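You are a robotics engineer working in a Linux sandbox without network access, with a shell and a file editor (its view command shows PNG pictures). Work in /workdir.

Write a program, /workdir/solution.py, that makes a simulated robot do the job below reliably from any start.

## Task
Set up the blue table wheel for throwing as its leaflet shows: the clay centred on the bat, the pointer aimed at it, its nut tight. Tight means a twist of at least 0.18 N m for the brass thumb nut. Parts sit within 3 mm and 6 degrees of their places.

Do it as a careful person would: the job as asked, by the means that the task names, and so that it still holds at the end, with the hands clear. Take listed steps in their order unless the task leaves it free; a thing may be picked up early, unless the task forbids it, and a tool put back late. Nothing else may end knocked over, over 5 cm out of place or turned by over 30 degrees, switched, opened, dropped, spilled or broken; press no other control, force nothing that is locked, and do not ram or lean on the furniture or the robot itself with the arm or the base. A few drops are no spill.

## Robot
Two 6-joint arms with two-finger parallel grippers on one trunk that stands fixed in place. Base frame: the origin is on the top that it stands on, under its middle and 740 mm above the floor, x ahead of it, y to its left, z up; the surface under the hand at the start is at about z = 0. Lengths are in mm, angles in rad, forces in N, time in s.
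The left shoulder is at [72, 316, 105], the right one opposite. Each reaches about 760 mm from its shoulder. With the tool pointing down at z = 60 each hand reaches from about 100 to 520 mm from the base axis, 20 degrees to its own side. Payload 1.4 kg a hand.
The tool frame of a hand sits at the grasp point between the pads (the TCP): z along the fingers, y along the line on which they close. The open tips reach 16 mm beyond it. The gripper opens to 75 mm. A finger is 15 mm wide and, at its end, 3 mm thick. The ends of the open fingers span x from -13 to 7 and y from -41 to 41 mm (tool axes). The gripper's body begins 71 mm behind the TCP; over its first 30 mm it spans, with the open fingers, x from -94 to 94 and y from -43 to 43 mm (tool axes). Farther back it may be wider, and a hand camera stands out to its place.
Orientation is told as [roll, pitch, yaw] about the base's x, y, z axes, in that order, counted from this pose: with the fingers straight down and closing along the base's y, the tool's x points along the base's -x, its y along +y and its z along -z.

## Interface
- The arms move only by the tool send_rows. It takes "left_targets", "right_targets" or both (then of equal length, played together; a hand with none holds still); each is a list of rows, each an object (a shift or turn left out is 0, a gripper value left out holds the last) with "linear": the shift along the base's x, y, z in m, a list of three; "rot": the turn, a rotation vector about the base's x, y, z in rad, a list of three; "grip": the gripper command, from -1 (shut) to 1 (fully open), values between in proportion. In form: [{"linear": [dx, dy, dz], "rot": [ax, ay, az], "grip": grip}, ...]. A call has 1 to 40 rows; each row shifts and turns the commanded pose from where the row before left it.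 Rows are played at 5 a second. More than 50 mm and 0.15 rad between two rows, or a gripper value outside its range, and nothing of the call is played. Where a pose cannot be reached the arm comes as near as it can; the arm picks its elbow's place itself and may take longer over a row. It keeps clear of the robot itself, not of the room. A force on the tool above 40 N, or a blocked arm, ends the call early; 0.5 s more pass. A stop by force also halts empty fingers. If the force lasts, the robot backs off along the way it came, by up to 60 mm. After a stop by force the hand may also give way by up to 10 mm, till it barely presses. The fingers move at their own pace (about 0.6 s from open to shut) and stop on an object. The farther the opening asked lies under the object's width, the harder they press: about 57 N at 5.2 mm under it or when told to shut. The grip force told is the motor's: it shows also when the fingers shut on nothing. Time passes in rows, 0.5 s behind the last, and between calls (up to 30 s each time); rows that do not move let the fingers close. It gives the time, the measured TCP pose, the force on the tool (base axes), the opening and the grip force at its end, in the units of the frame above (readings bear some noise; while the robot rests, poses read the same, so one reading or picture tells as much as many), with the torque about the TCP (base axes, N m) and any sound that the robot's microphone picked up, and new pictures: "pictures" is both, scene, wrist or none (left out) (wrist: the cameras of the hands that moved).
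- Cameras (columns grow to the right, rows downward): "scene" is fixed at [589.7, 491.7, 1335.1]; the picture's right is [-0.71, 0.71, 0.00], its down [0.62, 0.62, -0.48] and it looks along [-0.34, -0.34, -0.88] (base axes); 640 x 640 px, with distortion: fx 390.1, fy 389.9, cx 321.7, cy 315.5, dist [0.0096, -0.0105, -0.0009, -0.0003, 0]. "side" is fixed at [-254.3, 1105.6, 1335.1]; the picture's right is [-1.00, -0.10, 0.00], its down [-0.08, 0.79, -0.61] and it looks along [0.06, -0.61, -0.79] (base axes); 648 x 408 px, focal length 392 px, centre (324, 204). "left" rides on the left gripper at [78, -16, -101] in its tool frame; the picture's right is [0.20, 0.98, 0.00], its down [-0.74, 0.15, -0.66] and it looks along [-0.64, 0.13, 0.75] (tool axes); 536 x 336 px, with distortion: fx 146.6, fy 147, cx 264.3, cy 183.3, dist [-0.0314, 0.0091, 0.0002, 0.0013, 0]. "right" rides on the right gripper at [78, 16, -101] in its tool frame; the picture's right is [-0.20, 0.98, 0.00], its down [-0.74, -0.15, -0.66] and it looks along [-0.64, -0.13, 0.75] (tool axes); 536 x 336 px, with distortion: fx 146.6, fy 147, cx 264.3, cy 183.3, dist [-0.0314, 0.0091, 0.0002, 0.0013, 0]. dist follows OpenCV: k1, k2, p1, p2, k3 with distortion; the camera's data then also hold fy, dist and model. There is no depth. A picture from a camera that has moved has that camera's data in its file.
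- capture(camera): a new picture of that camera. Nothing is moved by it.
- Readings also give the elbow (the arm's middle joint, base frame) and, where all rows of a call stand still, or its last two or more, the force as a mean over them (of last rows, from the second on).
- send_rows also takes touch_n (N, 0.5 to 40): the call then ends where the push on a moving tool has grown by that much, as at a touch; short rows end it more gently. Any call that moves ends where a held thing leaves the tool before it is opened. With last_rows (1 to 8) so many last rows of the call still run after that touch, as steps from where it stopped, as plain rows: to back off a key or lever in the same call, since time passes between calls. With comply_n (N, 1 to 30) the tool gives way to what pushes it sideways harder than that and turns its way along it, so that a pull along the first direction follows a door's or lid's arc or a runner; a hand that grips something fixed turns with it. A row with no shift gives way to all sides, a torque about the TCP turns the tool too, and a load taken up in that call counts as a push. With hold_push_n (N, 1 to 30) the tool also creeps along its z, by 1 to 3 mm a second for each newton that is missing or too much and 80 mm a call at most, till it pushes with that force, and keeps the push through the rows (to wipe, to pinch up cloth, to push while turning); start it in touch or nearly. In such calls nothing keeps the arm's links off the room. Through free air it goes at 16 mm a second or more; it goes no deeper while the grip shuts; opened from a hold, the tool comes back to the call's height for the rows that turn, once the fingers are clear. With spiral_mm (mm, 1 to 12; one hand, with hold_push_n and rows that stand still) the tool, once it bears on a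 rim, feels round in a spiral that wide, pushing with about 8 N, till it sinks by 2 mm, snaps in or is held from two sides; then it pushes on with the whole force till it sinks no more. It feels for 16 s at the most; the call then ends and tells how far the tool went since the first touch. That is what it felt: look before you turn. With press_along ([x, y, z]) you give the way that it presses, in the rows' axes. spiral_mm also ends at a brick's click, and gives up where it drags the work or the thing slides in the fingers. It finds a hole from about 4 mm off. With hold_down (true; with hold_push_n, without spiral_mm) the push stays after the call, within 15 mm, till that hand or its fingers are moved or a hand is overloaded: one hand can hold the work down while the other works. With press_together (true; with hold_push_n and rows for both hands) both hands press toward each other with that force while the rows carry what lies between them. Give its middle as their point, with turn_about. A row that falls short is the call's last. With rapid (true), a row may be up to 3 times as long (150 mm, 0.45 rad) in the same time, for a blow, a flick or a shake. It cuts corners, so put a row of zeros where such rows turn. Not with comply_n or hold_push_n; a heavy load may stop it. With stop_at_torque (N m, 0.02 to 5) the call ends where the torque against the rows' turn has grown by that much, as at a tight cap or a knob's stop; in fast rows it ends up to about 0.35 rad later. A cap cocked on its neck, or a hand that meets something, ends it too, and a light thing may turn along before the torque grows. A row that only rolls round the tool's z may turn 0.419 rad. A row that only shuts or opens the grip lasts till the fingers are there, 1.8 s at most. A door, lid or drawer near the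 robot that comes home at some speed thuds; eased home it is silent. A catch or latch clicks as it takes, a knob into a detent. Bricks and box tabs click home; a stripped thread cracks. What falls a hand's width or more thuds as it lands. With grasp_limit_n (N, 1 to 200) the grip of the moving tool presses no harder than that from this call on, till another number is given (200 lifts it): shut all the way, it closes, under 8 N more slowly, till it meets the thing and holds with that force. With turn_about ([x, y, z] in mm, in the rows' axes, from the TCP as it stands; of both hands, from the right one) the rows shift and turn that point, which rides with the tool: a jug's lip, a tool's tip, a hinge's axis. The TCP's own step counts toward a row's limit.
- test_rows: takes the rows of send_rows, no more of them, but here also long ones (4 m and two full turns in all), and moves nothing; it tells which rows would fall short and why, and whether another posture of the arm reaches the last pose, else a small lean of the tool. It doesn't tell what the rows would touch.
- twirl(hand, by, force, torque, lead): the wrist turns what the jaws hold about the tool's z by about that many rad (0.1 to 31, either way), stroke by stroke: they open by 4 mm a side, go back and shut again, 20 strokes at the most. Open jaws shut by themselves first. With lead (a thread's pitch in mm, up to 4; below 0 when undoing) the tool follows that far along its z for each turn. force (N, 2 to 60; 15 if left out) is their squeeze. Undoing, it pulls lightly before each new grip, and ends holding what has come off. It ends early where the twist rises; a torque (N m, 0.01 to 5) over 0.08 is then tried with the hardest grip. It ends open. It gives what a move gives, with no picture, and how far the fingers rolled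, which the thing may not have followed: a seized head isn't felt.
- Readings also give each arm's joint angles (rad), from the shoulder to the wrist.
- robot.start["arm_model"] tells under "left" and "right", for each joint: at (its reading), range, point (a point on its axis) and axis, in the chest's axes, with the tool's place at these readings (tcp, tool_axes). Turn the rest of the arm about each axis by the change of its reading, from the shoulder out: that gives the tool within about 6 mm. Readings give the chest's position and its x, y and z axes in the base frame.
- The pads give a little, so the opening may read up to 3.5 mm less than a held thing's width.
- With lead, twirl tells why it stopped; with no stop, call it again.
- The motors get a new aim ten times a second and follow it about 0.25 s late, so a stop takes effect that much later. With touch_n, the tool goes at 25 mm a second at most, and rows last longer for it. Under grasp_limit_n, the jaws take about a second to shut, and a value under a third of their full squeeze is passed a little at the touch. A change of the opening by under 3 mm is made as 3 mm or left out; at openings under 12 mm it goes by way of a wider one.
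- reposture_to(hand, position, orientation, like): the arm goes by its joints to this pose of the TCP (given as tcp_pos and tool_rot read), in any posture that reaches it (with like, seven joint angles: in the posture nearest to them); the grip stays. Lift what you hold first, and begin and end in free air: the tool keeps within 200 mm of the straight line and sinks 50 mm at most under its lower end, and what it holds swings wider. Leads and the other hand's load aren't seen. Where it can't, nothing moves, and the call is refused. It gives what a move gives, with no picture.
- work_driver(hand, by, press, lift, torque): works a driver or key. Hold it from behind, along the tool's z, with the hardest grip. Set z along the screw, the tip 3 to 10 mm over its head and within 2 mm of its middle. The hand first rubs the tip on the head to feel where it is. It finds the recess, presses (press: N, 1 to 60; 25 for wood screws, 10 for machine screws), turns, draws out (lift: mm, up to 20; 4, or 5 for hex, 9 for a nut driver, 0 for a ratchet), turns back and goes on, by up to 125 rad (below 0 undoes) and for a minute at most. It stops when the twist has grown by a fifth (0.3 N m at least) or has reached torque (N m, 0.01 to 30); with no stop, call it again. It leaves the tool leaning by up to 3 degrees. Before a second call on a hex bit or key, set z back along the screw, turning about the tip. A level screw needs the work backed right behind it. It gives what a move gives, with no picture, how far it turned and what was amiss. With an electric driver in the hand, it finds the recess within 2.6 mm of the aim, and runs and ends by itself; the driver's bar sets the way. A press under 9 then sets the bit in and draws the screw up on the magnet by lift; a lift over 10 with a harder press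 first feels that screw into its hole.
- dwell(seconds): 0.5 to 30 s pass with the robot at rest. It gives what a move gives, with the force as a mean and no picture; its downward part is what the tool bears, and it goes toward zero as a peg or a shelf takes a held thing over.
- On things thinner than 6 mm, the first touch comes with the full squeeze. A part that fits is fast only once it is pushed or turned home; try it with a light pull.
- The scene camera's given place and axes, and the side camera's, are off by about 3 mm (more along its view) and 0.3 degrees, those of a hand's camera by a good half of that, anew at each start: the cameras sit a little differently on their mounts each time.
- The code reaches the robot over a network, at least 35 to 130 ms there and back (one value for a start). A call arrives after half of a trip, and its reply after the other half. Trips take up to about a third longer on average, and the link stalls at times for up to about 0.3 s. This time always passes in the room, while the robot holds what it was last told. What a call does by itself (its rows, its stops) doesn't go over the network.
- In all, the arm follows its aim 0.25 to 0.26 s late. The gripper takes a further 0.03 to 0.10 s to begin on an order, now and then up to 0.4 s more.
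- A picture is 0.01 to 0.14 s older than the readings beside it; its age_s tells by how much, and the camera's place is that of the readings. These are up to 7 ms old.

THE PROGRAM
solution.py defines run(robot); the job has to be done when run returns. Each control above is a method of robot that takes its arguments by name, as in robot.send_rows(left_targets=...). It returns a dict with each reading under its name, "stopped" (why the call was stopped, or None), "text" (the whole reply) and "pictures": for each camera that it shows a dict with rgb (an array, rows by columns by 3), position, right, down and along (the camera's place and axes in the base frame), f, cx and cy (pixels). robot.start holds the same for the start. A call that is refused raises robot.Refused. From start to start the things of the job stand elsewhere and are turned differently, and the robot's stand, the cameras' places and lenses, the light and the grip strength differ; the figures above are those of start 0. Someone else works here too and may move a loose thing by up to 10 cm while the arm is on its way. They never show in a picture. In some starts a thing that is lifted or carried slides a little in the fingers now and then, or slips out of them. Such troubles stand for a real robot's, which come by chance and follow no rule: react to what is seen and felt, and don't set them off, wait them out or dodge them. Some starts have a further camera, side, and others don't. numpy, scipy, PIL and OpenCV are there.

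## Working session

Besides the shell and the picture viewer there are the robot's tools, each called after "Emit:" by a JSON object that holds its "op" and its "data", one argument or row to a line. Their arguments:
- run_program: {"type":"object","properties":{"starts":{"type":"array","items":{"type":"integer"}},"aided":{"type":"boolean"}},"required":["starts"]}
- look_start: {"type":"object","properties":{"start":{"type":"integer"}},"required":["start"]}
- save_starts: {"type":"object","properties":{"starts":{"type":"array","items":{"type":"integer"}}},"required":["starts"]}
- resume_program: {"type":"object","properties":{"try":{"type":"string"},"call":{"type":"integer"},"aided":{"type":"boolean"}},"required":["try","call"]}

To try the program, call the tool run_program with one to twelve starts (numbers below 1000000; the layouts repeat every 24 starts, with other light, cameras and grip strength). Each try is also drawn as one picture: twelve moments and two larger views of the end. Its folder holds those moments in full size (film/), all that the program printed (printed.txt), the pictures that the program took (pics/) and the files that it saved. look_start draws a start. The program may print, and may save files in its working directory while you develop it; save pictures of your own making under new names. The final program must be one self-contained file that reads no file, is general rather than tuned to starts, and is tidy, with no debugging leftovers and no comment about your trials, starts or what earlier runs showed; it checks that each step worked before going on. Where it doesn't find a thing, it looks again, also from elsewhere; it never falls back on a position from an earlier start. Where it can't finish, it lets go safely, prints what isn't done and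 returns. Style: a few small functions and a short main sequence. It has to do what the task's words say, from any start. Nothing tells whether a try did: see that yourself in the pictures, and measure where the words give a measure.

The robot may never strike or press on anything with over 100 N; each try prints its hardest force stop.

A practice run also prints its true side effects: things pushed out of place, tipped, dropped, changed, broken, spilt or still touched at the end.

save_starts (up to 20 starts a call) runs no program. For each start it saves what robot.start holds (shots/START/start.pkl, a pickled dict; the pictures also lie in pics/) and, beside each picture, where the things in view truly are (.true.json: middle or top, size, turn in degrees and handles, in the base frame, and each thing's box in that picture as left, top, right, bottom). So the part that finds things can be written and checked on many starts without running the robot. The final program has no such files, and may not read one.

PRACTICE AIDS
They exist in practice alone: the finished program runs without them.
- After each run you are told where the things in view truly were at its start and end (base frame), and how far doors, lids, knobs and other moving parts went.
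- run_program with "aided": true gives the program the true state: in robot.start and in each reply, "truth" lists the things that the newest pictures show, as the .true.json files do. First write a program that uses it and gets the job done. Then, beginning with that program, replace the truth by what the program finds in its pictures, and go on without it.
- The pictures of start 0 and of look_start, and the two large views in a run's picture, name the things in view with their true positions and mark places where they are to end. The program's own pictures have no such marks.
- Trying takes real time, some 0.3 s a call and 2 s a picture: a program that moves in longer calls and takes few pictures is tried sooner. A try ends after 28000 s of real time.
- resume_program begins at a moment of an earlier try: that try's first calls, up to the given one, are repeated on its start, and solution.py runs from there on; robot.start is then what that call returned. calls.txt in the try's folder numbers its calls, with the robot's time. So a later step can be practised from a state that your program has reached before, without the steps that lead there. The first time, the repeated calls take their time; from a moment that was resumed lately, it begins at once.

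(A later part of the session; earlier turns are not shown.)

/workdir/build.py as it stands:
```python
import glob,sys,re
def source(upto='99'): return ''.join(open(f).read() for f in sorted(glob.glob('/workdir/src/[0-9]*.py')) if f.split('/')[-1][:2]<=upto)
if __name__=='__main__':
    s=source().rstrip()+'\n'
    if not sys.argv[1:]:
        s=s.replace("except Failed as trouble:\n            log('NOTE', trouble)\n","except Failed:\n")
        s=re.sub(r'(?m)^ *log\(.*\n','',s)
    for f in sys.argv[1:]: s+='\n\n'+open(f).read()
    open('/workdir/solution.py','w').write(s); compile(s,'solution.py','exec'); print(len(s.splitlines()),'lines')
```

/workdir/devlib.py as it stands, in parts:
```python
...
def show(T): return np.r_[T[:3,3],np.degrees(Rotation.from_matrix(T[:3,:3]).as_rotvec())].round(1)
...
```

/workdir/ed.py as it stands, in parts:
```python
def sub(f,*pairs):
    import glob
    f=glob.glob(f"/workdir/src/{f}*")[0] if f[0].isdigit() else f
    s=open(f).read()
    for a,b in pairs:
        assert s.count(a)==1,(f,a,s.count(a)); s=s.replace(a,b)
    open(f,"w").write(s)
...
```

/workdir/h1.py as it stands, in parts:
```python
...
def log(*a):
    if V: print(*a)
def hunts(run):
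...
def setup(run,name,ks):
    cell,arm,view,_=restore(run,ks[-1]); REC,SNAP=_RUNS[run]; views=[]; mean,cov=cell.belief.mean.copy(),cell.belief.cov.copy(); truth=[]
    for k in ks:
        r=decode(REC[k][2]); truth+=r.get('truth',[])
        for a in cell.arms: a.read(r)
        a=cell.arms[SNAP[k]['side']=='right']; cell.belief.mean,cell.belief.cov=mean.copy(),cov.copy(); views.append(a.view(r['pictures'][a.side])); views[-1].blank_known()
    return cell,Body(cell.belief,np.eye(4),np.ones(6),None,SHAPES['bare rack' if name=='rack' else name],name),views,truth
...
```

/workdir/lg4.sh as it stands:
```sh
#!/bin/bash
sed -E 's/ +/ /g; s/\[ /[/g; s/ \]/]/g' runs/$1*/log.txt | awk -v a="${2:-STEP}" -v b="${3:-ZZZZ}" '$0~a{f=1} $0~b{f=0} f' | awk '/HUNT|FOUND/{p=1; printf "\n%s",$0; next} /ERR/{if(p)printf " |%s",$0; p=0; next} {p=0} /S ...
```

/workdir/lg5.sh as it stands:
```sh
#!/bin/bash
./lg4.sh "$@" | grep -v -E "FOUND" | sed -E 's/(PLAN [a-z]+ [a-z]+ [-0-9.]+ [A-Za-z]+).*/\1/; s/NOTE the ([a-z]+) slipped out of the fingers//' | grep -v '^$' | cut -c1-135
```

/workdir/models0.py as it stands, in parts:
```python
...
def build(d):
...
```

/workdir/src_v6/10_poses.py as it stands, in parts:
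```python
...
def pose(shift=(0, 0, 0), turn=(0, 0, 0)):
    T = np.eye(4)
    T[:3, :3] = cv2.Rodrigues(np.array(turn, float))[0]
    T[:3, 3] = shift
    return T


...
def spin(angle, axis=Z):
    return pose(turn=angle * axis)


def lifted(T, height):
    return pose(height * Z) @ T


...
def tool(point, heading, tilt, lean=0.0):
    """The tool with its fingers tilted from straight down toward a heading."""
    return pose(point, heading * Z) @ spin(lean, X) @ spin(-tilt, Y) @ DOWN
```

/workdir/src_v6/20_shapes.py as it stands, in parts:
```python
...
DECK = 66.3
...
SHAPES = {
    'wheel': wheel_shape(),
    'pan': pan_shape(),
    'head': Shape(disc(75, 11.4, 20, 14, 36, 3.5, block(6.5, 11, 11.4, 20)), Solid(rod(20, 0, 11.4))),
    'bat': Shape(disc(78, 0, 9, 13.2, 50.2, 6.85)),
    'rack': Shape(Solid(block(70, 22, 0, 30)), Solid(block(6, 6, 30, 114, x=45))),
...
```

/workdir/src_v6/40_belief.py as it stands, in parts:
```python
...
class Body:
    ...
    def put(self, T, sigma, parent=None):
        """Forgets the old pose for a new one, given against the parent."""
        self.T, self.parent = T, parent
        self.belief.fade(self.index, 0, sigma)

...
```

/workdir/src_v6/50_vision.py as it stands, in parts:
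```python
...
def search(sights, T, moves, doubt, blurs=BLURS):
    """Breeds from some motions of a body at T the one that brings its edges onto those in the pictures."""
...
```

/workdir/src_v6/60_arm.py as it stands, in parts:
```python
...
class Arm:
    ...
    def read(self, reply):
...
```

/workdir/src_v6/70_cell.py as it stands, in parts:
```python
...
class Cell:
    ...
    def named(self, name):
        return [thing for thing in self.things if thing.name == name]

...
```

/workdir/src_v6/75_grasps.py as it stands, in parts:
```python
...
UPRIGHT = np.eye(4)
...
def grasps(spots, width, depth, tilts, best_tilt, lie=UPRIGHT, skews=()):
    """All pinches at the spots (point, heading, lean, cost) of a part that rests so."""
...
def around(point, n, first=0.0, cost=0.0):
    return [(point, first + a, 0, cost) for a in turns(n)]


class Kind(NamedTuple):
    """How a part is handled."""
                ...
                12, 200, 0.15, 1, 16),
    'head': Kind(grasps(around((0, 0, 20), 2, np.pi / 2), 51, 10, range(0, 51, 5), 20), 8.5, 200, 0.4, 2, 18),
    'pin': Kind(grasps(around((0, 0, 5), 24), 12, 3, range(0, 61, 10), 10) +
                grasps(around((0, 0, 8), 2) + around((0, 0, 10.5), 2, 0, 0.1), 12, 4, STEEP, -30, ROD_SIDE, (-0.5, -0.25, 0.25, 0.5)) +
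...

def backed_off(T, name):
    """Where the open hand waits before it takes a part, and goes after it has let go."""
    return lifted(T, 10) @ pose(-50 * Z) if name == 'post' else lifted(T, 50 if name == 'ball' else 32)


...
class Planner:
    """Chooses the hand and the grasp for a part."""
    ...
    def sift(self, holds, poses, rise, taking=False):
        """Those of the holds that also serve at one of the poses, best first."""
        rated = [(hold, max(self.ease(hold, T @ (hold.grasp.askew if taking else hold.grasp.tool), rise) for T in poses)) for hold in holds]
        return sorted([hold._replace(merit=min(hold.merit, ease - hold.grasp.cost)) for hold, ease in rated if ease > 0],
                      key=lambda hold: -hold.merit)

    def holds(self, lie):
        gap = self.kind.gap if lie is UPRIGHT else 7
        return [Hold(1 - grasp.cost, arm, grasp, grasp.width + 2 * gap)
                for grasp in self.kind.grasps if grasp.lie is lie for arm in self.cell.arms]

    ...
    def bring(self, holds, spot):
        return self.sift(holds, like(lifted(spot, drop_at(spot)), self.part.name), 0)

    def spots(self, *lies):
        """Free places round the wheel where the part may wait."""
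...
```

```bash
cd /workdir && cat > hs.py <<'E'
import glob,re,numpy as np
from scipy.spatial.transform import Rotation
for f in sorted(glob.glob('runs/0[234]*/log.txt')):
    L=open(f).read().split('\n')
    for i,l in enumerate(L):
        if l.startswith('PLAN head'):
            v=np.array(re.findall(r'\[(.*)\]',l)[0].split(),float); R=Rotation.from_rotvec(np.radians(v[3:])).as_matrix(); tilt=np.degrees(np.arccos(-R[2,2]))
            ws=[];notes=''
            for m in L[i+1:]:
                if m.startswith(('PLAN','STEP')) or 'SEAT' in m: break
                if m.startswith('NOTE'): notes=m[5:40]; break
                g=re.search(r' w ([0-9.]+) ([0-9.]+)',m)
                if g and float(g[2])>20: ws.append((float(g[1]),float(g[2])))
            if ws: print(f[5:-8],l.split()[2][0],l.split()[3],'tilt',round(tilt),'F',round(ws[0][1]),[w for w,_ in ws[:4]],ws[-1][0],notes)
E
python hs.py
```

```text
024_start50 l 1.0 tilt 20 F 52 [48.3, 48.3, 48.3, 48.3] 48.3 
024_start51 l 1.0 tilt 20 F 50 [49.4, 49.2, 49.2, 49.2] 49.2 
024_start52 l 1.0 tilt 20 F 55 [49.3, 48.1, 48.1, 48.1] 48.1 
025_start50 l 1.0 tilt 20 F 52 [48.6, 48.6, 48.6, 48.6] 48.6 
025_start51 l 1.0 tilt 20 F 51 [48.6, 48.6, 48.6, 48.4] 48.4 
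025_start52 l 1.0 tilt 20 F 57 [48.7, 48.4, 48.4, 48.4] 48.4 
025_start53 l 1.0 tilt 20 F 53 [48.6, 48.6, 48.4, 48.4] 48.4 
025_start54 l 1.0 tilt 20 F 58 [48.2, 48.1, 48.1, 48.1] 48.1 
025_start57 l 0.83 tilt 20 F 52 [49.0, 49.0, 49.0, 48.7] 48.7 
027_start39 l 1.0 tilt 20 F 55 [48.6, 48.6, 48.6, 48.6] 48.3 
027_start50 l 1.0 tilt 20 F 52 [48.6, 48.6, 48.6, 48.6] 48.3 
027_start51 l 1.0 tilt 20 F 50 [49.6, 49.6, 49.6, 49.6] 49.6 
027_start52 l 1.0 tilt 20 F 56 [48.1, 47.6, 47.6, 47.6] 47.6 
027_start57 l 0.84 tilt 20 F 54 [49.2, 49.0, 49.0, 49.0] 49.0 
028_start50 l 1.0 tilt 20 F 52 [47.9, 47.9, 47.9, 47.9] 47.9 
028_start58 l 0.96 tilt 20 F 54 [48.8, 48.8, 48.8, 48.8] 48.5 
028_start59 l 1.0 tilt 20 F 57 [49.1, 49.0, 49.0, 49.0] 49.0 
029_start48 l 0.71 tilt 20 F 56 [48.0, 48.0, 48.0, 48.0] 47.7 
029_start50 l 1.0 tilt 20 F 52 [48.3, 48.3, 48.3, 48.3] 48.3 
029_start59 l 1.0 tilt 20 F 58 [49.1, 49.0, 49.0, 48.8] 48.8 
031_start60 l 1.0 tilt 20 F 57 [48.1, 47.4, 47.4] 47.4 DROP head [362.  81. 187.]
031_start60 l 0.84 tilt 5 F 50 [48.1, 47.1, 47.1, 47.1] 47.1 
031_start61 l 1.0 tilt 20 F 58 [47.9, 47.9] 47.9 DROP head [ 261. -113.   65.]
031_start61 l 1.0 tilt 20 F 57 [48.4, 48.2, 48.2, 48.2] 48.2 
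031_start62 l 0.73 tilt 20 F 49 [49.8, 47.5, 47.5] 47.5 DROP head [391. 195. 177.]
031_start63 l 1.0 tilt 20 F 56 [48.4, 48.4, 48.4] 48.4 DROP head [315. 195.  90.]
031_start63 l 0.79 tilt 15 F 53 [48.4, 46.0, 46.0, 0.0] 0.0 the head slipped out of the fingers
032_start77 l 1.0 tilt 20 F 53 [48.7, 48.4, 48.4, 48.4] 48.4 
032_start84 l 0.92 tilt 20 F 57 [48.0, 48.0, 48.0, 47.1] 47.1 
032_start85 l 1.0 tilt 20 F 57 [48.3, 48.1, 48.1, 48.1] 48.1 
032_start86 l 0.53 tilt 20 F 50 [48.8, 48.6, 48.6, 48.6] 48.6 
032_start87 l 0.92 tilt 25 F 56 [49.0, 49.0, 49.0, 49.0] 48.6 
032_start91 l 1.0 tilt 20 F 49 [48.8, 48.8, 48.8, 48.5] 48.5 
032_start92 l 1.0 tilt 20 F 50 [48.5, 48.5, 48.5, 48.5] 48.5 
035_start111 l 0.95 tilt 25 F 57 [48.3, 46.7, 46.7, 46.0] 46.0 
035_start77 l 1.0 tilt 20 F 54 [48.7, 48.7, 48.7, 48.7] 48.7 
035_start90 r 0.79 tilt 45 F 58 [51.6, 51.6, 51.6, 51.5] 43.4 
035_start92 l 1.0 tilt 20 F 50 [47.8, 46.1, 46.1, 45.8] 45.8 
035_start96 l 0.49 tilt 20 F 56 [48.9, 48.7, 48.7, 48.7] 48.5 
035_start97 l 0.58 tilt 15 F 49 [48.8, 46.2, 46.2, 46.0] 46.0 
037_start100 l 0.74 tilt 20 F 56 [48.3, 48.1, 48.1, 47.9] 47.9 
037_start102 l 1.0 tilt 20 F 57 [48.6, 48.6, 48.6, 48.6] 48.5 
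037_start103 l 0.96 tilt 25 F 53 [48.2, 46.0, 46.0, 46.0] 46.0 
037_start104 l 0.96 tilt 25 F 58 [49.0, 48.8, 48.6, 48.6] 48.6 
037_start105 l 0.67 tilt 20 F 53 [48.4, 48.4, 48.4, 48.4] 48.1 
037_start106 l 0.76 tilt 20 F 53 [48.5, 48.5, 48.5, 48.5] 48.5 
037_start111 l 0.96 tilt 25 F 56 [49.5, 49.0, 49.0, 49.0] 49.0 
037_start90 r 0.79 tilt 45 F 57 [51.8, 51.7, 51.6, 0.0] 0.0 the head slipped out of the fingers
037_start90 r 0.79 tilt 45 F 58 [52.0, 51.6, 51.6, 51.6] 45.0 the head has turned too far in the 
037_start90 l 1.0 tilt 20 F 58 [47.9, 47.8, 47.8, 47.8] 47.7 
037_start98 l 1.0 tilt 20 F 53 [48.7, 48.7, 48.7, 48.7] 48.6 
037_start99 l 1.0 tilt 20 F 51 [48.4, 48.4, 48.4, 48.4] 48.4 
043_start107 l 0.73 tilt 20 F 58 [48.3, 48.0, 48.0] 48.0 DROP head [377.  99. 174.]
043_start109 l 1.0 tilt 20 F 57 [48.6, 48.6, 48.6] 48.6 DROP head [383. 117. 182.]
043_start109 l 0.96 tilt 25 F 57 [48.8, 47.7, 47.7, 47.7] 47.7 
043_start112 r 0.83 tilt 40 F 53 [50.4, 45.9, 45.9] 45.9 no clear way for the right arm
043_start112 r 0.83 tilt 40 F 54 [49.8, 46.2, 45.6] 45.6 no clear way for the right arm
043_start112 l 1.0 tilt 20 F 53 [48.2, 48.2, 48.2, 48.2] 48.2 
043_start115 l 1.0 tilt 20 F 52 [48.4, 48.4] 48.4 the head slipped out of the fingers
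043_start115 l 1.0 tilt 20 F 53 [48.6, 48.6, 48.6, 48.6] 48.6 
```

```bash
cd /workdir && cat > sl.py <<'E'
import glob,re
for f in sorted(glob.glob('runs/0[234]*/log.txt')):
    L=open(f).read().split('\n')
    for i,l in enumerate(L):
        if 'slipped out' in l and l.startswith(('NOTE','FAILED')) and 'DROP' not in L[i-1]:
            nxt=[m.strip() for m in L[i+1:] if 'FOUND' in m or 'FAILED' in m][:1]
            print(f[5:-8],l.split()[2],re.sub(' +',' ',re.search(r'at \[[^]]*\]',L[i-1])[0]),re.sub(' +',' ',nxt[0]) if nxt else '')
E
python sl.py; cat h1.py; grep -n "left the tool" -l runs/044*/calls.txt; sed -n 1,5p runs/044_start201/calls.txt | cut -c1-200
```

```text
027_start48 pan at [379.3 505.3 69.6] FAILED the pan does not go into its place
028_start58 ball at [371.1 26.4 148.1] 
028_start58 nut at [ 516.5 -169.5 38.4] 
028_start59 nut at [460.4 -50. 67.7] FAILED the nut does not go into its place
029_start59 pointer at [446.7 417. 58.9] 
031_start63 head at [358.5 254.3 219.7] FOUND head [461.8 299.8 137.2 5.1 -11.6 -54.3]
035_start111 pointer at [448.2 622.7 106.1] FOUND pointer [449.2 606.7 -0.1 0. -0.2 86.2]
035_start96 ball at [301.3 -36.5 137. ] FOUND ball [ 266.5 -68.9 -0. 0.1 -0. -149.6]
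037_start100 pan at [306.9 639.3 81.3] FOUND pan [380.4 537.5 0.4 -0.1 -0. 1.6]
037_start100 nut at [637. -74.5 42.3] FOUND nut [643.3 -74.1 -0.2 -0. 0. 25.3]
037_start100 nut at [270.6 -2.4 44.8] FOUND nut [277.6 -3.2 0.2 -0. 0. -86. ]
037_start90 head at [388.8 96.7 202.7] FOUND head [394.8 95. 91. 21.1 0.7 -10.5]
043_start115 head at [ 300.3 -104.6 62.7] FOUND head [ 302.8 -118.6 0. -0. -0. 8.9]
import build,sys,re; exec(build.source('90')); exec(open('devlib.py').read())
V='-v' in sys.argv
def log(*a):
    if V: print(*a)
def hunts(run):
    import glob
    ks=[]; fresh=False
    for l in open(glob.glob(f'runs/{run}*')[0]+'/log.txt'):
        if l.startswith('NOTE'): ks=[]; fresh='slipped' in l or 'where' in l or 'reached' in l
        if l.startswith(('PLAN','STEP')): ks=[]
        m=re.match(r'\s+look(\d+)',l)
        if m: ks.append(int(m[1]))
        m=re.match(r'\s+HUNT (\w+) (\d+) \[([^\]]*)\] (\d+)',l)
        if m: yield m[1],ks[-int(m[2]):],np.array(m[3].split(),float),int(m[4])
def setup(run,name,ks):
    cell,arm,view,_=restore(run,ks[-1]); REC,SNAP=_RUNS[run]; views=[]; mean,cov=cell.belief.mean.copy(),cell.belief.cov.copy(); truth=[]
    for k in ks:
        r=decode(REC[k][2]); truth+=r.get('truth',[])
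        for a in cell.arms: a.read(r)
        a=cell.arms[SNAP[k]['side']=='right']; cell.belief.mean,cell.belief.cov=mean.copy(),cov.copy(); views.append(a.view(r['pictures'][a.side])); views[-1].blank_known()
    return cell,Body(cell.belief,np.eye(4),np.ones(6),None,SHAPES['bare rack' if name=='rack' else name],name),views,truth
if __name__=='__main__':
    run=sys.argv[1]; pick=[int(a) for a in sys.argv[2:] if a.isdigit()]
    for i,(name,ks,point,reach) in enumerate(hunts(run)):
        if pick and i not in pick: continue
        cell,part,views,truth=setup(run,name,ks); t=time.time(); f=best_pose(cell,part,views,point,reach,[(h,pose((0,y,20))) for h in cell.named('head') for y in (58.1,-58.1) if name=='pin' and all(norm(p.local[:3,3]-(0,y,20))>9 for p in cell.named('pin'))])
        print(i,name,len(ks),point,reach,round(f,2),show(part.pose),truth_error(part,cell.named('wheel')[0],truth,int(run.split('start')[1])),f'{time.time()-t:.0f}s',flush=True)
        if V: cv2.imwrite('v/l.png',np.hstack([np.vstack([overlay(v,[part],1),np.uint8(v.image[:,:,::-1]*v.unexplained[:,:,None])]) for v in views[-3:]]))
1 2.4 s send_rows
2 4.8 s send_rows
3 7.9 s send_rows
4 8.7 s send_rows
5 12.5 s send_rows
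```

```bash
cd /workdir && cat ed.py && ./lg5.sh 043_start107 | head -70; python -c "
import build; exec(build.source('90'))
for k,s in SHAPES.items(): print(k,len(s.points),s.radius.round(),s.middle.round())"
```

```text
def sub(f,*pairs):
    import glob
    f=glob.glob(f"/workdir/src/{f}*")[0] if f[0].isdigit() else f
    s=open(f).read()
    for a,b in pairs:
        assert s.count(a)==1,(f,a,s.count(a)); s=s.replace(a,b)
    open(f,"w").write(s)
def cut(f,a,b,new):
    import glob
    f=glob.glob(f"/workdir/src/{f}*")[0] if f[0].isdigit() else f
    s=open(f).read(); i=s.index(a); j=s.index(b,i+1) if b else len(s)
    open(f,"w").write(s[:i]+new+s[j:])
STEP first pan half
PLAN pan left 0.9 False
NOTE DROP pan [339. 366. 188.]
 HUNT pan 3 [357. 312. 0.] 50 -> 0.28 [379.3 234.8 66.5 -0.1 0. 89.9] 15s | ERR pan [-2.5 -172. 35.3 0. 42.]
 HUNT pan 3 [357. 312. 0.] 110 -> 0.28 [379. 236.2 65.5 0.4 0.8 89.3] 17s | ERR pan [-2.6 -172. 35.3 0.9 42.]
 HUNT pan 3 [371. 418. 0.] 25 -> 0.45 [362.5 533.9 2.5 -1.1 1.1 -111.6] 9s | ERR pan [51.1 -85.1 1.1 1.5 0.]
 HUNT pan 5 [420. 511. 0.] 8 -> 0.41 [359.4 530.7 2.1 -0.1 0.1 -92.2] 16s | ERR pan [52.4 -64.9 1.8 0.3 0.]
 HUNT pan 3 [376. 405. 0.] 25 -> 0.32 [379.6 371.3 67.5 0.1 -0.1 -129.6] 12s | ERR pan [112. -79.8 36.4 0.1 42.]
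 HUNT pan 3 [340. 429. 0.] 25 -> 0.82 [314.4 348.4 77.4 -42.1 -3.2 -8.5] 9s | ERR pan [-0.9 0. 0.5 42.1 42.]
 HUNT pan 5 [324. 407. 0.] 8 -> 0.84 [315.3 348.3 77.4 -42.1 -3.1 -8.6] 13s | ERR pan [-0.8 -0. 0.5 42. 42.]
NOTE neither hand can take the pan to its place
 HUNT pan 3 [325. 407. 0.] 50 -> 0.87 [365.2 536.9 -0.1 0. -0.1 -4.7] 10s | ERR pan [-0.9 2.6 0.1 0.1 0.]
 HUNT pan 5 [370. 598. 0.] 8 -> 0.77 [366.1 538.1 -0.9 -0.2 -0.4 -4.] 11s | ERR pan [-0.8 3.3 -0.8 0.3 0.]
PLAN pan left -0.06 False
STEP second pan half
PLAN pan left 0.64 False
NOTE the pan is not where it was
 HUNT pan 3 [371. 596. 0.] 50 -> 0 [309. 816.7 14.8 4.5 5.6 -123.5] 5s | ERR pan [37.1 366.8 -15.3 5.9 38.]
 HUNT pan 3 [371. 596. 0.] 110 -> 0 [309. 816.7 14.8 4.5 5.6 -123.5] 4s | ERR pan [37.1 366.8 -15.3 5.9 38.]
 HUNT pan 3 [371. 418. 0.] 25 -> 0.42 [348.9 421.3 100.1 -12.4 4.1 -150.2] 9s | ERR pan [59.7 -46.5 66.1 9.7 38.]
 HUNT pan 5 [382. 368. 0.] 8 -> 0.59 [317.4 353.3 72.2 -32.5 -24.5 -71.3] 15s | ERR pan [53.8 -34.9 29.5 37.9 38.]
PLAN pan left 0.49 False
NOTE the pan was missed by the fingers
 HUNT pan 3 [377. 379. 0.] 50 -> 0.54 [383.4 234.3 66.9 0.7 -1.9 -18.] 11s | ERR pan [79.9 58.8 1.7 1.9 0.]
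 HUNT pan 5 [402. 293. 0.] 8 -> 0.46 [371.6 229.2 68.9 -0. -0.1 -24.6] 14s | ERR pan [75.7 50.9 2.6 0.1 0.]
 HUNT pan 3 [377. 379. 0.] 110 -> 0.84 [318.3 353.7 70.3 -37.8 -1.6 -4.] 7s | ERR pan [-0.1 0.4 0.6 37.7 38.]
 HUNT pan 5 [323. 414. 0.] 8 -> 0.86 [317.8 353.5 70.5 -37.8 -1.5 -4.1] 13s | ERR pan [-0.1 0.3 0.8 37.8 38.]
PLAN pan left 0.64 False
NOTE the pan was missed by the fingers
 HUNT pan 3 [322. 414. 0.] 50 -> 0.89 [300.4 373.8 0.1 -0.1 0.1 -2.4] 7s | ERR pan [-0.8 0.3 0.1 0.2 0.]
 HUNT pan 5 [303. 435. 0.] 8 -> 0.89 [300.3 373.8 0. -0.1 0.1 -2.5] 6s | ERR pan [-0.7 0.3 -0.1 0.2 0.]
PLAN pan left 0.62 False
NOTE DROP pan [327. 478. 253.]
 HUNT pan 3 [364. 415. 0.] 50 -> 0.87 [323.9 387.9 -0.8 -0.1 0.1 -12.8] 9s | ERR pan [-0.2 1.9 -0.9 0.1 0.]
 HUNT pan 5 [338. 448. 0.] 8 -> 0.88 [323.7 387.9 -0.3 -0.1 -0.1 -13.2] 10s | ERR pan [-0.1 1.7 -0.4 0.1 0.]
PLAN pan left 0.64 False
STEP head
PLAN head left 0.73 False
NOTE DROP head [377. 99. 174.]
wheel 766 180.0 [ 0.  0. 56.]
pan 476 137.0 [ 0. 61. 20.]
head 256 76.0 [ 0.  0. 10.]
bat 244 78.0 [0. 0. 4.]
rack 156 93.0 [ 0.  0. 57.]
bare rack 140 75.0 [ 0.  0. 15.]
pin 20 12.0 [ 0.  0. -1.]
ball 158 31.0 [ 0.  0. 22.]
post 72 68.0 [ 0.  0. 69.]
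pointer 62 57.0 [44.  0.  7.]
nut 54 15.0 [0. 0. 7.]
```

```bash
cd /workdir && python - <<'E'
from ed import *
sub('75',("""    'head': Kind(grasps(around((0, 0, 20), 2, np.pi / 2), 51, 10, range(0, 51, 5), 20), 8.5, 200, 0.4, 2, 18),
""","""    'head': Kind(grasps(around((0, 0, 20), 2, np.pi / 2), 52, 12, range(10, 31, 5), 20) +
                 grasps(around((0, 0, 20), 2, np.pi / 2, 0.6), 52, 12, (0, 5, 35, 40), 20), 8, 200, 0.4, 2, 18),
"""),
("""def backed_off(T, name):
    \"\"\"Where the open hand waits before it takes a part, and goes after it has let go.\"\"\"
    return lifted(T, 10) @ pose(-50 * Z) if name == 'post' else lifted(T, 50 if name == 'ball' else 32)
""","""def backed_off(T, name, up=Z):
    \"\"\"Where the open hand waits before it takes a part, and goes after it has let go.\"\"\"
    return lifted(T, 10) @ pose(-50 * Z) if name == 'post' else pose((50 if name == 'ball' else 32) * up) @ T
"""))
E
cat > p1.py <<'E'
import sys; sys.argv=sys.argv[:1]
exec(open('h1.py').read().split("if __name__")[0])
run='043_start107'; H=list(hunts(run)); name,ks,point,reach=H[6]
cell,part,views,truth=setup(run,name,ks)
part.put(pose((315.3,348.3,77.4),np.radians([-42.1,-3.1,-8.6])),np.ones(6)); cell.things.append(part)
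wheel=cell.named('wheel')[0]; P=Planner(cell,part); seats=[wheel.pose@lifted(spin(np.pi/2),DECK)]
first=P.sift(P.holds(UPRIGHT),[part.pose],16,True); last=P.sift(P.holds(UPRIGHT),seats,16)
d=lambda h:(h.arm.side[0],round(h.merit,2),round(np.degrees(np.arctan2(*h.grasp.point[1::-1]))),(h.grasp.tool[:3,2]).round(1))
for h in first[:40]: print('first',*d(h))
for h in last[:20]: print('last',*d(h))
for s in P.spots(UPRIGHT): print(show(s),len(P.bring(first,s)),len(P.sift(last,[s],0)))
E
python p1.py
```

```text
first l 0.67 140 [ 0.4  0.2 -0.9]
first l 0.61 150 [ 0.3  0.2 -0.9]
first l 0.58 140 [ 0.4  0.3 -0.9]
first l 0.39 150 [ 0.4  0.4 -0.9]
first l 0.33 140 [ 0.5  0.4 -0.8]
first l 0.06 150 [ 0.2  0.1 -1. ]
first l 0.04 150 [ 0.4  0.5 -0.8]
first l 0.02 140 [ 0.6  0.5 -0.6]
first l -0.21 150 [ 0.5  0.6 -0.6]
last l 0.96 90 [-0.2 -0.2 -1. ]
last l 0.96 90 [-0.3 -0.2 -0.9]
last l 0.9 80 [-0.2 -0.1 -1. ]
last l 0.9 80 [-0.4 -0.1 -0.9]
last l 0.9 80 [ 0.1 -0.2 -1. ]
last l 0.9 80 [ 0.3 -0.2 -0.9]
last l 0.9 100 [-0.1 -0.2 -1. ]
last l 0.9 100 [-0.3 -0.2 -0.9]
last l 0.88 90 [-0.  -0.2 -1. ]
last l 0.88 90 [-0.5 -0.2 -0.9]
last l 0.88 90 [ 0.  -0.2 -1. ]
last l 0.84 70 [-0.2 -0.1 -1. ]
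last l 0.84 70 [ 0.1 -0.2 -1. ]
last l 0.84 70 [ 0.3 -0.3 -0.9]
last l 0.84 110 [-0.1 -0.2 -1. ]
last l 0.84 110 [-0.3 -0.3 -0.9]
last l 0.82 80 [-0.  -0.2 -1. ]
last l 0.82 80 [-0.5 -0.1 -0.9]
last l 0.82 80 [-0.  -0.2 -1. ]
last l 0.82 100 [ 0.  -0.2 -1. ]
```

```bash
cd /workdir && (for r in 043_start107 043_start109 ; do python h1.py $r; done > hb_a.out 2>&1 &) ; for r in 031_start60 031_start62 031_start63 037_start90 043_start112 043_start115; do echo $r; python h1.py $r; done > hb_b.out 2>&1; cut -c1-150 hb_a.out hb_b.out | sed -E 's/ +/ /g'
```

```text
0 pan 3 [357. 312. 0.] 50 0.33 [336.8 432.2 65.9 -0. -0. -92.5] [77.9 22. 34.9 0.1 42. ] 12s
1 pan 3 [357. 312. 0.] 110 0.58 [ 288.1 671.8 31. 2.5 -20.1 -166.4] [-74.9 20.2 45.3 13.8 0. ] 15s
2 pan 3 [371. 418. 0.] 25 0 [0. 0. 0. 0. 0. 0.] [-319.6 -346.7 -30.6 0.1 42. ] 4s
3 pan 5 [420. 511. 0.] 8 0 [476.1 522.9 12.9 -2.8 1.8 69.1] [ 49.6 -50.2 11.6 3.1 0. ] 12s
4 pan 3 [376. 405. 0.] 25 0 [ 387.5 475.3 0.4 -1.6 5.7 -109.6] [126.8 45.4 -35.9 5.2 42. ] 5s
5 pan 3 [340. 429. 0.] 25 0.83 [313.7 348.8 76.6 -42. -3. -9.1] [-0.4 0. -0.1 42. 42. ] 11s
6 pan 5 [324. 407. 0.] 8 0.85 [315.3 346.9 77.3 -42. -2.7 -9.1] [-2.3 -1. 0.5 41.9 42. ] 12s
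7 pan 3 [325. 407. 0.] 50 0.85 [316.3 348.1 76.4 -41.7 -2.8 -8.6] [-1.3 -0.1 -0.1 41.7 42. ] 13s
8 pan 5 [370. 598. 0.] 8 0.45 [373.1 554.3 2.9 -0. 0.1 -12.6] [16.2 18.4 3.1 0.2 0. ] 18s
9 pan 3 [371. 596. 0.] 50 0 [ 403.9 786.6 -1.8 6.8 -11. -136.2] [119.9 330.6 -19.3 9.9 38. ] 7s
10 pan 3 [371. 596. 0.] 110 0.38 [ 430.9 802.9 0.2 0. 0. -138.7] [148.5 343.7 -27.5 0.1 38. ] 9s
11 pan 3 [371. 418. 0.] 25 0.3 [ 416. 465.1 65.5 -0. -0. -169.1] [105.3 -9.2 37.3 0.2 38. ] 6s
12 pan 5 [382. 368. 0.] 8 0 [0. 0. 0. 0. 0. 0.] [-321.2 -172.7 -65.6 0.2 0. ] 4s
13 pan 3 [377. 379. 0.] 50 0.3 [403.7 465.2 65.5 0. 0. 147.9] [48.3 -0.7 37.5 0.2 38. ] 9s
14 pan 5 [402. 293. 0.] 8 0.38 [395.6 249.2 69.2 0.1 -0.1 3.8] [69.7 76.5 3.1 0.2 0. ] 17s
15 pan 3 [377. 379. 0.] 110 0.52 [554.2 671.3 5.9 -0.4 22.1 156.3] [208.6 208.9 -6.5 15.7 38. ] 9s
16 pan 5 [323. 414. 0.] 8 0.86 [318.8 354.1 70.7 -37.8 -1.6 -4.1] [ 0.5 0.8 1.1 37.7 38. ] 9s
17 pan 3 [322. 414. 0.] 50 0.89 [301. 374.1 -0. -0. -0. -2.8] [0.3 0.5 0.1 0.1 0. ] 9s
18 pan 5 [303. 435. 0.] 8 0.89 [301.6 374.1 0.1 -0.1 -0.1 -2.6] [0.6 0.4 0.1 0.1 0. ] 7s
19 pan 3 [364. 415. 0.] 50 0.87 [323.3 387.3 0. -0.1 0.1 -12.9] [-0.4 1.2 -0.1 0.2 0. ] 8s
20 pan 5 [338. 448. 0.] 8 0.88 [324.7 386.7 0.1 -0.1 -0. -13.8] [ 0.8 0.7 -0.1 0.1 0. ] 12s
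0 pan 3 [395. 254. 0.] 50 0.85 [386.2 261.3 -0.2 0. 0.1 -3.3] [-0.6 0.9 -0. 0.3 0. ] 10s
1 pan 5 [391. 322. 0.] 8 0.87 [387.2 260.6 -0.3 -0.1 -0.1 -3.5] [-0.3 -0.1 -0.3 0.2 0. ] 13s
2 pan 3 [405. 491. 0.] 50 0.85 [379.3 438.8 -0.3 -0. 0. -4. ] [-0. 0.6 -0.4 0.2 0. ] 13s
3 pan 5 [382. 500. 0.] 8 0.84 [376.3 438.4 -0.1 -0.1 0.1 -4.2] [-2.4 -0.1 -0.3 0.3 0. ] 11s
4 head 3 [383. 114. 0.] 50 0.92 [387.3 53.3 96.5 2.9 0.1 1.6] [ 0.2 -1. -0.6 3. 3. ] 14s
5 head 5 [387. 53. 0.] 8 0.9 [385.7 54.6 97.2 3. 0.4 1.6] [-1.7 0.5 0.1 3.1 3. ] 15s
6 pin 3 [ 357. -272. 0.] 50 0.57 [ 332.6 -277.7 36. -13.6 89.3 13.5] [ 0. 0.6 0.3 90.3 91. ] 11s
7 pin 5 [ 332. -278. 0.] 8 0.64 [ 330.2 -278.7 36.1 -126.3 2. 126.4] [ 0.1 -0.2 0.5 89.7 91. ] 11s
031_start60
Traceback (most recent call last):
 File "/workdir/h1.py", line 26, in <module>
 cell,part,views,truth=setup(run,name,ks); t=time.time(); f=best_pose(cell,part,views,point,reach,[(h,pose((0,y,20))) for h in cell.named('head') f
 ~~~~~^^^^^^^^^^^^^
 File "/workdir/h1.py", line 16, in setup
 cell,arm,view,_=restore(run,ks[-1]); REC,SNAP=_RUNS[run]; views=[]; mean,cov=cell.belief.mean.copy(),cell.belief.cov.copy(); truth=[]
 ~~~~~~~^^^^^^^^^^^^
 File "<string>", line 37, in restore
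FileNotFoundError: [Errno 2] No such file or directory: '/workdir/runs/031_start60/rec.pkl'
031_start62
0 pan 3 [394. 284. 0.] 50 0.29 [443.4 459.4 65.5 -0. -0. 144.5] [ 62.9 -39.7 66. 0.3 0. ] 10s
1 pan 5 [571. 254. 0.] 8 0 [0. 0. 0. 0. 0. 0.] [-346. -385.8 1.2 0.3 0. ] 5s
2 pan 3 [606. 285. 0.] 50 0 [ 478.2 429.8 78.9 -7.6 5.4 -123.2] [185.6 -47.7 71. 8. 0. ] 8s
3 pan 5 [722. 303. 0.] 8 0 [0. 0. 0. 0. 0. 0.] [-344.8 -384.5 1.7 0.4 0. ] 4s
4 pan 3 [486. 507. 0.] 50 0.69 [448.9 500.2 2.7 -1.9 -1.5 -12.2] [-2.2 5.8 -4.8 2.2 5. ] 13s
5 pan 5 [464. 557. 0.] 8 0.64 [451.7 499.4 2.9 -2.2 -1.9 -11.8] [ 1.1 4.9 -4.9 2.7 5. ] 12s
6 head 3 [394. 191. 0.] 50 0 [0. 0. 0. 0. 0. 0.] [-349.9 14. 1.7 0.4 180. ] 8s
7 head 5 [533. 155. 0.] 8 0 [0. 0. 0. 0. 0. 0.] [-350. 14. 1.6 0.4 180. ] 5s
8 head 3 [555. 158. 0.] 50 0.38 [444.6 282.7 98.6 -3.6 1.3 44.8] [ 94.9 299.3 98.2 3.6 180. ] 14s
9 head 5 [618. 176. 0.] 8 0 [0. 0. 0. 0. 0. 0.] [-348.9 14. 1.6 0.3 180. ] 5s
031_start63
0 pan 3 [336. 605. 0.] 50 0.87 [335.6 565.3 -0.2 0.1 -0. 6.7] [-0.5 2.4 -0.6 0.1 0. ] 11s
1 pan 5 [329. 627. 0.] 8 0.87 [335.3 563.2 -0.1 -0.2 0. 6.8] [-0.9 0.3 -0.7 0.3 0. ] 11s
2 pan 3 [387. 505. 0.] 50 0.5 [ 415.5 737.1 -0.2 -0.1 -0. -167.2] [ 7.8 13. -0.7 0.2 180. ] 15s
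3 pan 5 [504. 473. 0.] 8 0 [0. 0. 0. 0. 0. 0.] [-325.4 -368.9 -65. 0.1 0. ] 4s
4 pan 3 [538. 451. 0.] 50 0.43 [446.7 500.4 89.5 -13.6 0.2 0.1] [ 26.1 -96. 74. 13.7 180. ] 14s
5 pan 5 [727. 394. 0.] 8 0 [0. 0. 0. 0. 0. 0.] [-323.6 -368.8 -64.1 0.2 0. ] 4s
6 head 3 [316. 192. 0.] 50 0.95 [ 318.6 191. -0.1 -0.1 -0. -178.6] [-2.2 0.3 0.6 0.3 0. ] 9s
7 head 5 [319. 190. 0.] 8 0.96 [ 318.3 189.6 -0. -0. -0.2 -178.6] [-2.4 -1. 0.7 0.3 0. ] 9s
8 head 3 [366. 252. 0.] 50 0 [0. 0. 0. 0. 0. 0.] [-354.4 -295.6 -55.2 0.2 65. ] 7s
9 head 5 [458. 296. 0.] 8 0 [0. 0. 0. 0. 0. 0.] [-354.4 -295.5 -55.4 0.2 65. ] 5s
10 head 3 [460. 300. 0.] 50 0.43 [406.8 397.9 115.8 -1.3 9.2 136.8] [ 46.5 110. 58.7 7.3 65. ] 12s
11 head 5 [635. 331. 0.] 8 0 [0. 0. 0. 0. 0. 0.] [-354.4 -295.6 -55.5 0.2 65. ] 4s
037_start90
0 head 3 [389. 102. 0.] 50 0.9 [393.3 96.1 92.5 0.9 -30.9 166.8] [-1. 0.2 1.9 20.9 21. ] 12s
1 head 5 [394. 92. 0.] 8 0.92 [394.6 94.5 91.8 21.1 0.7 -10.5] [ 0.1 -0.7 1.2 21. 21. ] 13s
2 head 3 [ 281. -105. 0.] 50 0.95 [ 282.2 -104.5 0. 0. 0.1 179.6] [-0. -2. 0. 0.1 0. ] 8s
3 head 5 [ 282. -104. 0.] 8 0.95 [ 280.6 -102. 0.2 0.2 0.1 -0.2] [-1.7 0.9 0.1 0.3 0. ] 9s
4 ball 3 [ 152. -206. 0.] 50 0.77 [ 154.3 -206.7 -0.2 0. -0. 2.9] [ 1.4 -3.3 0.2 0. 0. ] 11s
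5 ball 5 [ 152. -205. 0.] 8 0.74 [ 154.8 -205.5 -0.3 0.1 0.1 -117.8] [ 1.7 -1.9 0.1 0. 0. ] 10s
6 ball 3 [ 153. -205. 0.] 50 0.75 [ 154.3 -208.5 -0.2 -0. 0. -61.4] [ 1.2 -4.9 0.2 0.1 0. ] 11s
7 ball 5 [ 153. -205. 0.] 8 0.77 [ 154. -205.8 -0.4 -0. 0. 114.3] [ 0.9 -1.9 -0.1 0.1 0. ] 9s
8 ball 3 [ 153. -205. 0.] 50 0.78 [ 154.1 -206.4 0. 0. -0. 113.9] [ 1. -2.5 0.4 0. 0. ] 9s
9 ball 5 [ 153. -205. 0.] 8 0.74 [ 154.5 -205.6 -0.1 0. -0. 117.2] [ 1.4 -1.9 0.2 0. 0. ] 10s
043_start112
0 pan 3 [300. 339. 0.] 50 0.85 [309.9 273.9 -0. -0. -0.1 8.7] [0.6 2.4 0.2 0.1 0. ] 13s
1 pan 5 [302. 334. 0.] 8 0.86 [310.3 274.4 -0.2 -0. 0.1 8.8] [-0.4 3.8 0.1 0.2 0. ] 11s
2 pan 3 [434. 450. 0.] 50 0.85 [400.4 419.6 -0.4 0.2 0.1 -1.9] [ 0.4 2.3 -0.1 0.3 0. ] 9s
3 pan 5 [402. 479. 0.] 8 0.82 [398.9 418.5 -0.3 0.1 0. -2. ] [-0.3 1. 0. 0.2 0. ] 9s
4 head 3 [ 282. -101. 0.] 50 0.94 [295.3 -88.8 0. 0. -0.1 178.8] [-0.6 -1.7 -0. 0.1 0. ] 6s
5 head 5 [295. -88. 0.] 8 0.93 [295.5 -87.5 0.4 -0. -0.1 178.9] [-0.4 -0.2 0.4 0.1 0. ] 6s
6 head 3 [ 280. -105. 0.] 50 0.94 [ 280.7 -104.5 0. 0. 0.1 179.7] [-1.1 -1.1 -0.1 0.1 0. ] 5s
7 head 5 [ 281. -105. 0.] 8 0.94 [ 280.6 -103.8 0.3 -0. 0.1 179.8] [-1.1 -0.4 0.2 0. 0. ] 5s
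043_start115
0 pan 3 [387. 352. 0.] 50 0.84 [398.4 289.8 0.1 -0. -0.1 4.4] [-0.3 0.9 -0. 0.1 0. ] 8s
1 pan 5 [392. 351. 0.] 8 0.84 [396.5 290. 0. -0.1 -0.1 4.4] [-0.8 0.6 -0.2 0.1 0. ] 8s
2 pan 3 [389. 502. 0.] 50 0.8 [381.4 436.1 0.2 -0.1 -0.1 -0.4] [-0.5 1.2 0.2 0. 0. ] 8s
3 pan 5 [383. 499. 0.] 8 0.8 [383.4 437.8 -0.2 -0. -0.2 -0.4] [ 0.4 1.8 -0.1 0.1 0. ] 11s
4 head 3 [ 301. -108. 0.] 50 0.92 [ 302.9 -119. 0. -0. -0. 8.8] [-1.7 -1. -0.5 0.1 0. ] 6s
5 head 5 [ 303. -119. 0.] 8 0.94 [ 302.9 -118.4 0.3 -0. -0. 8.8] [-1.9 -0.4 -0.2 0.1 0. ] 6s
```

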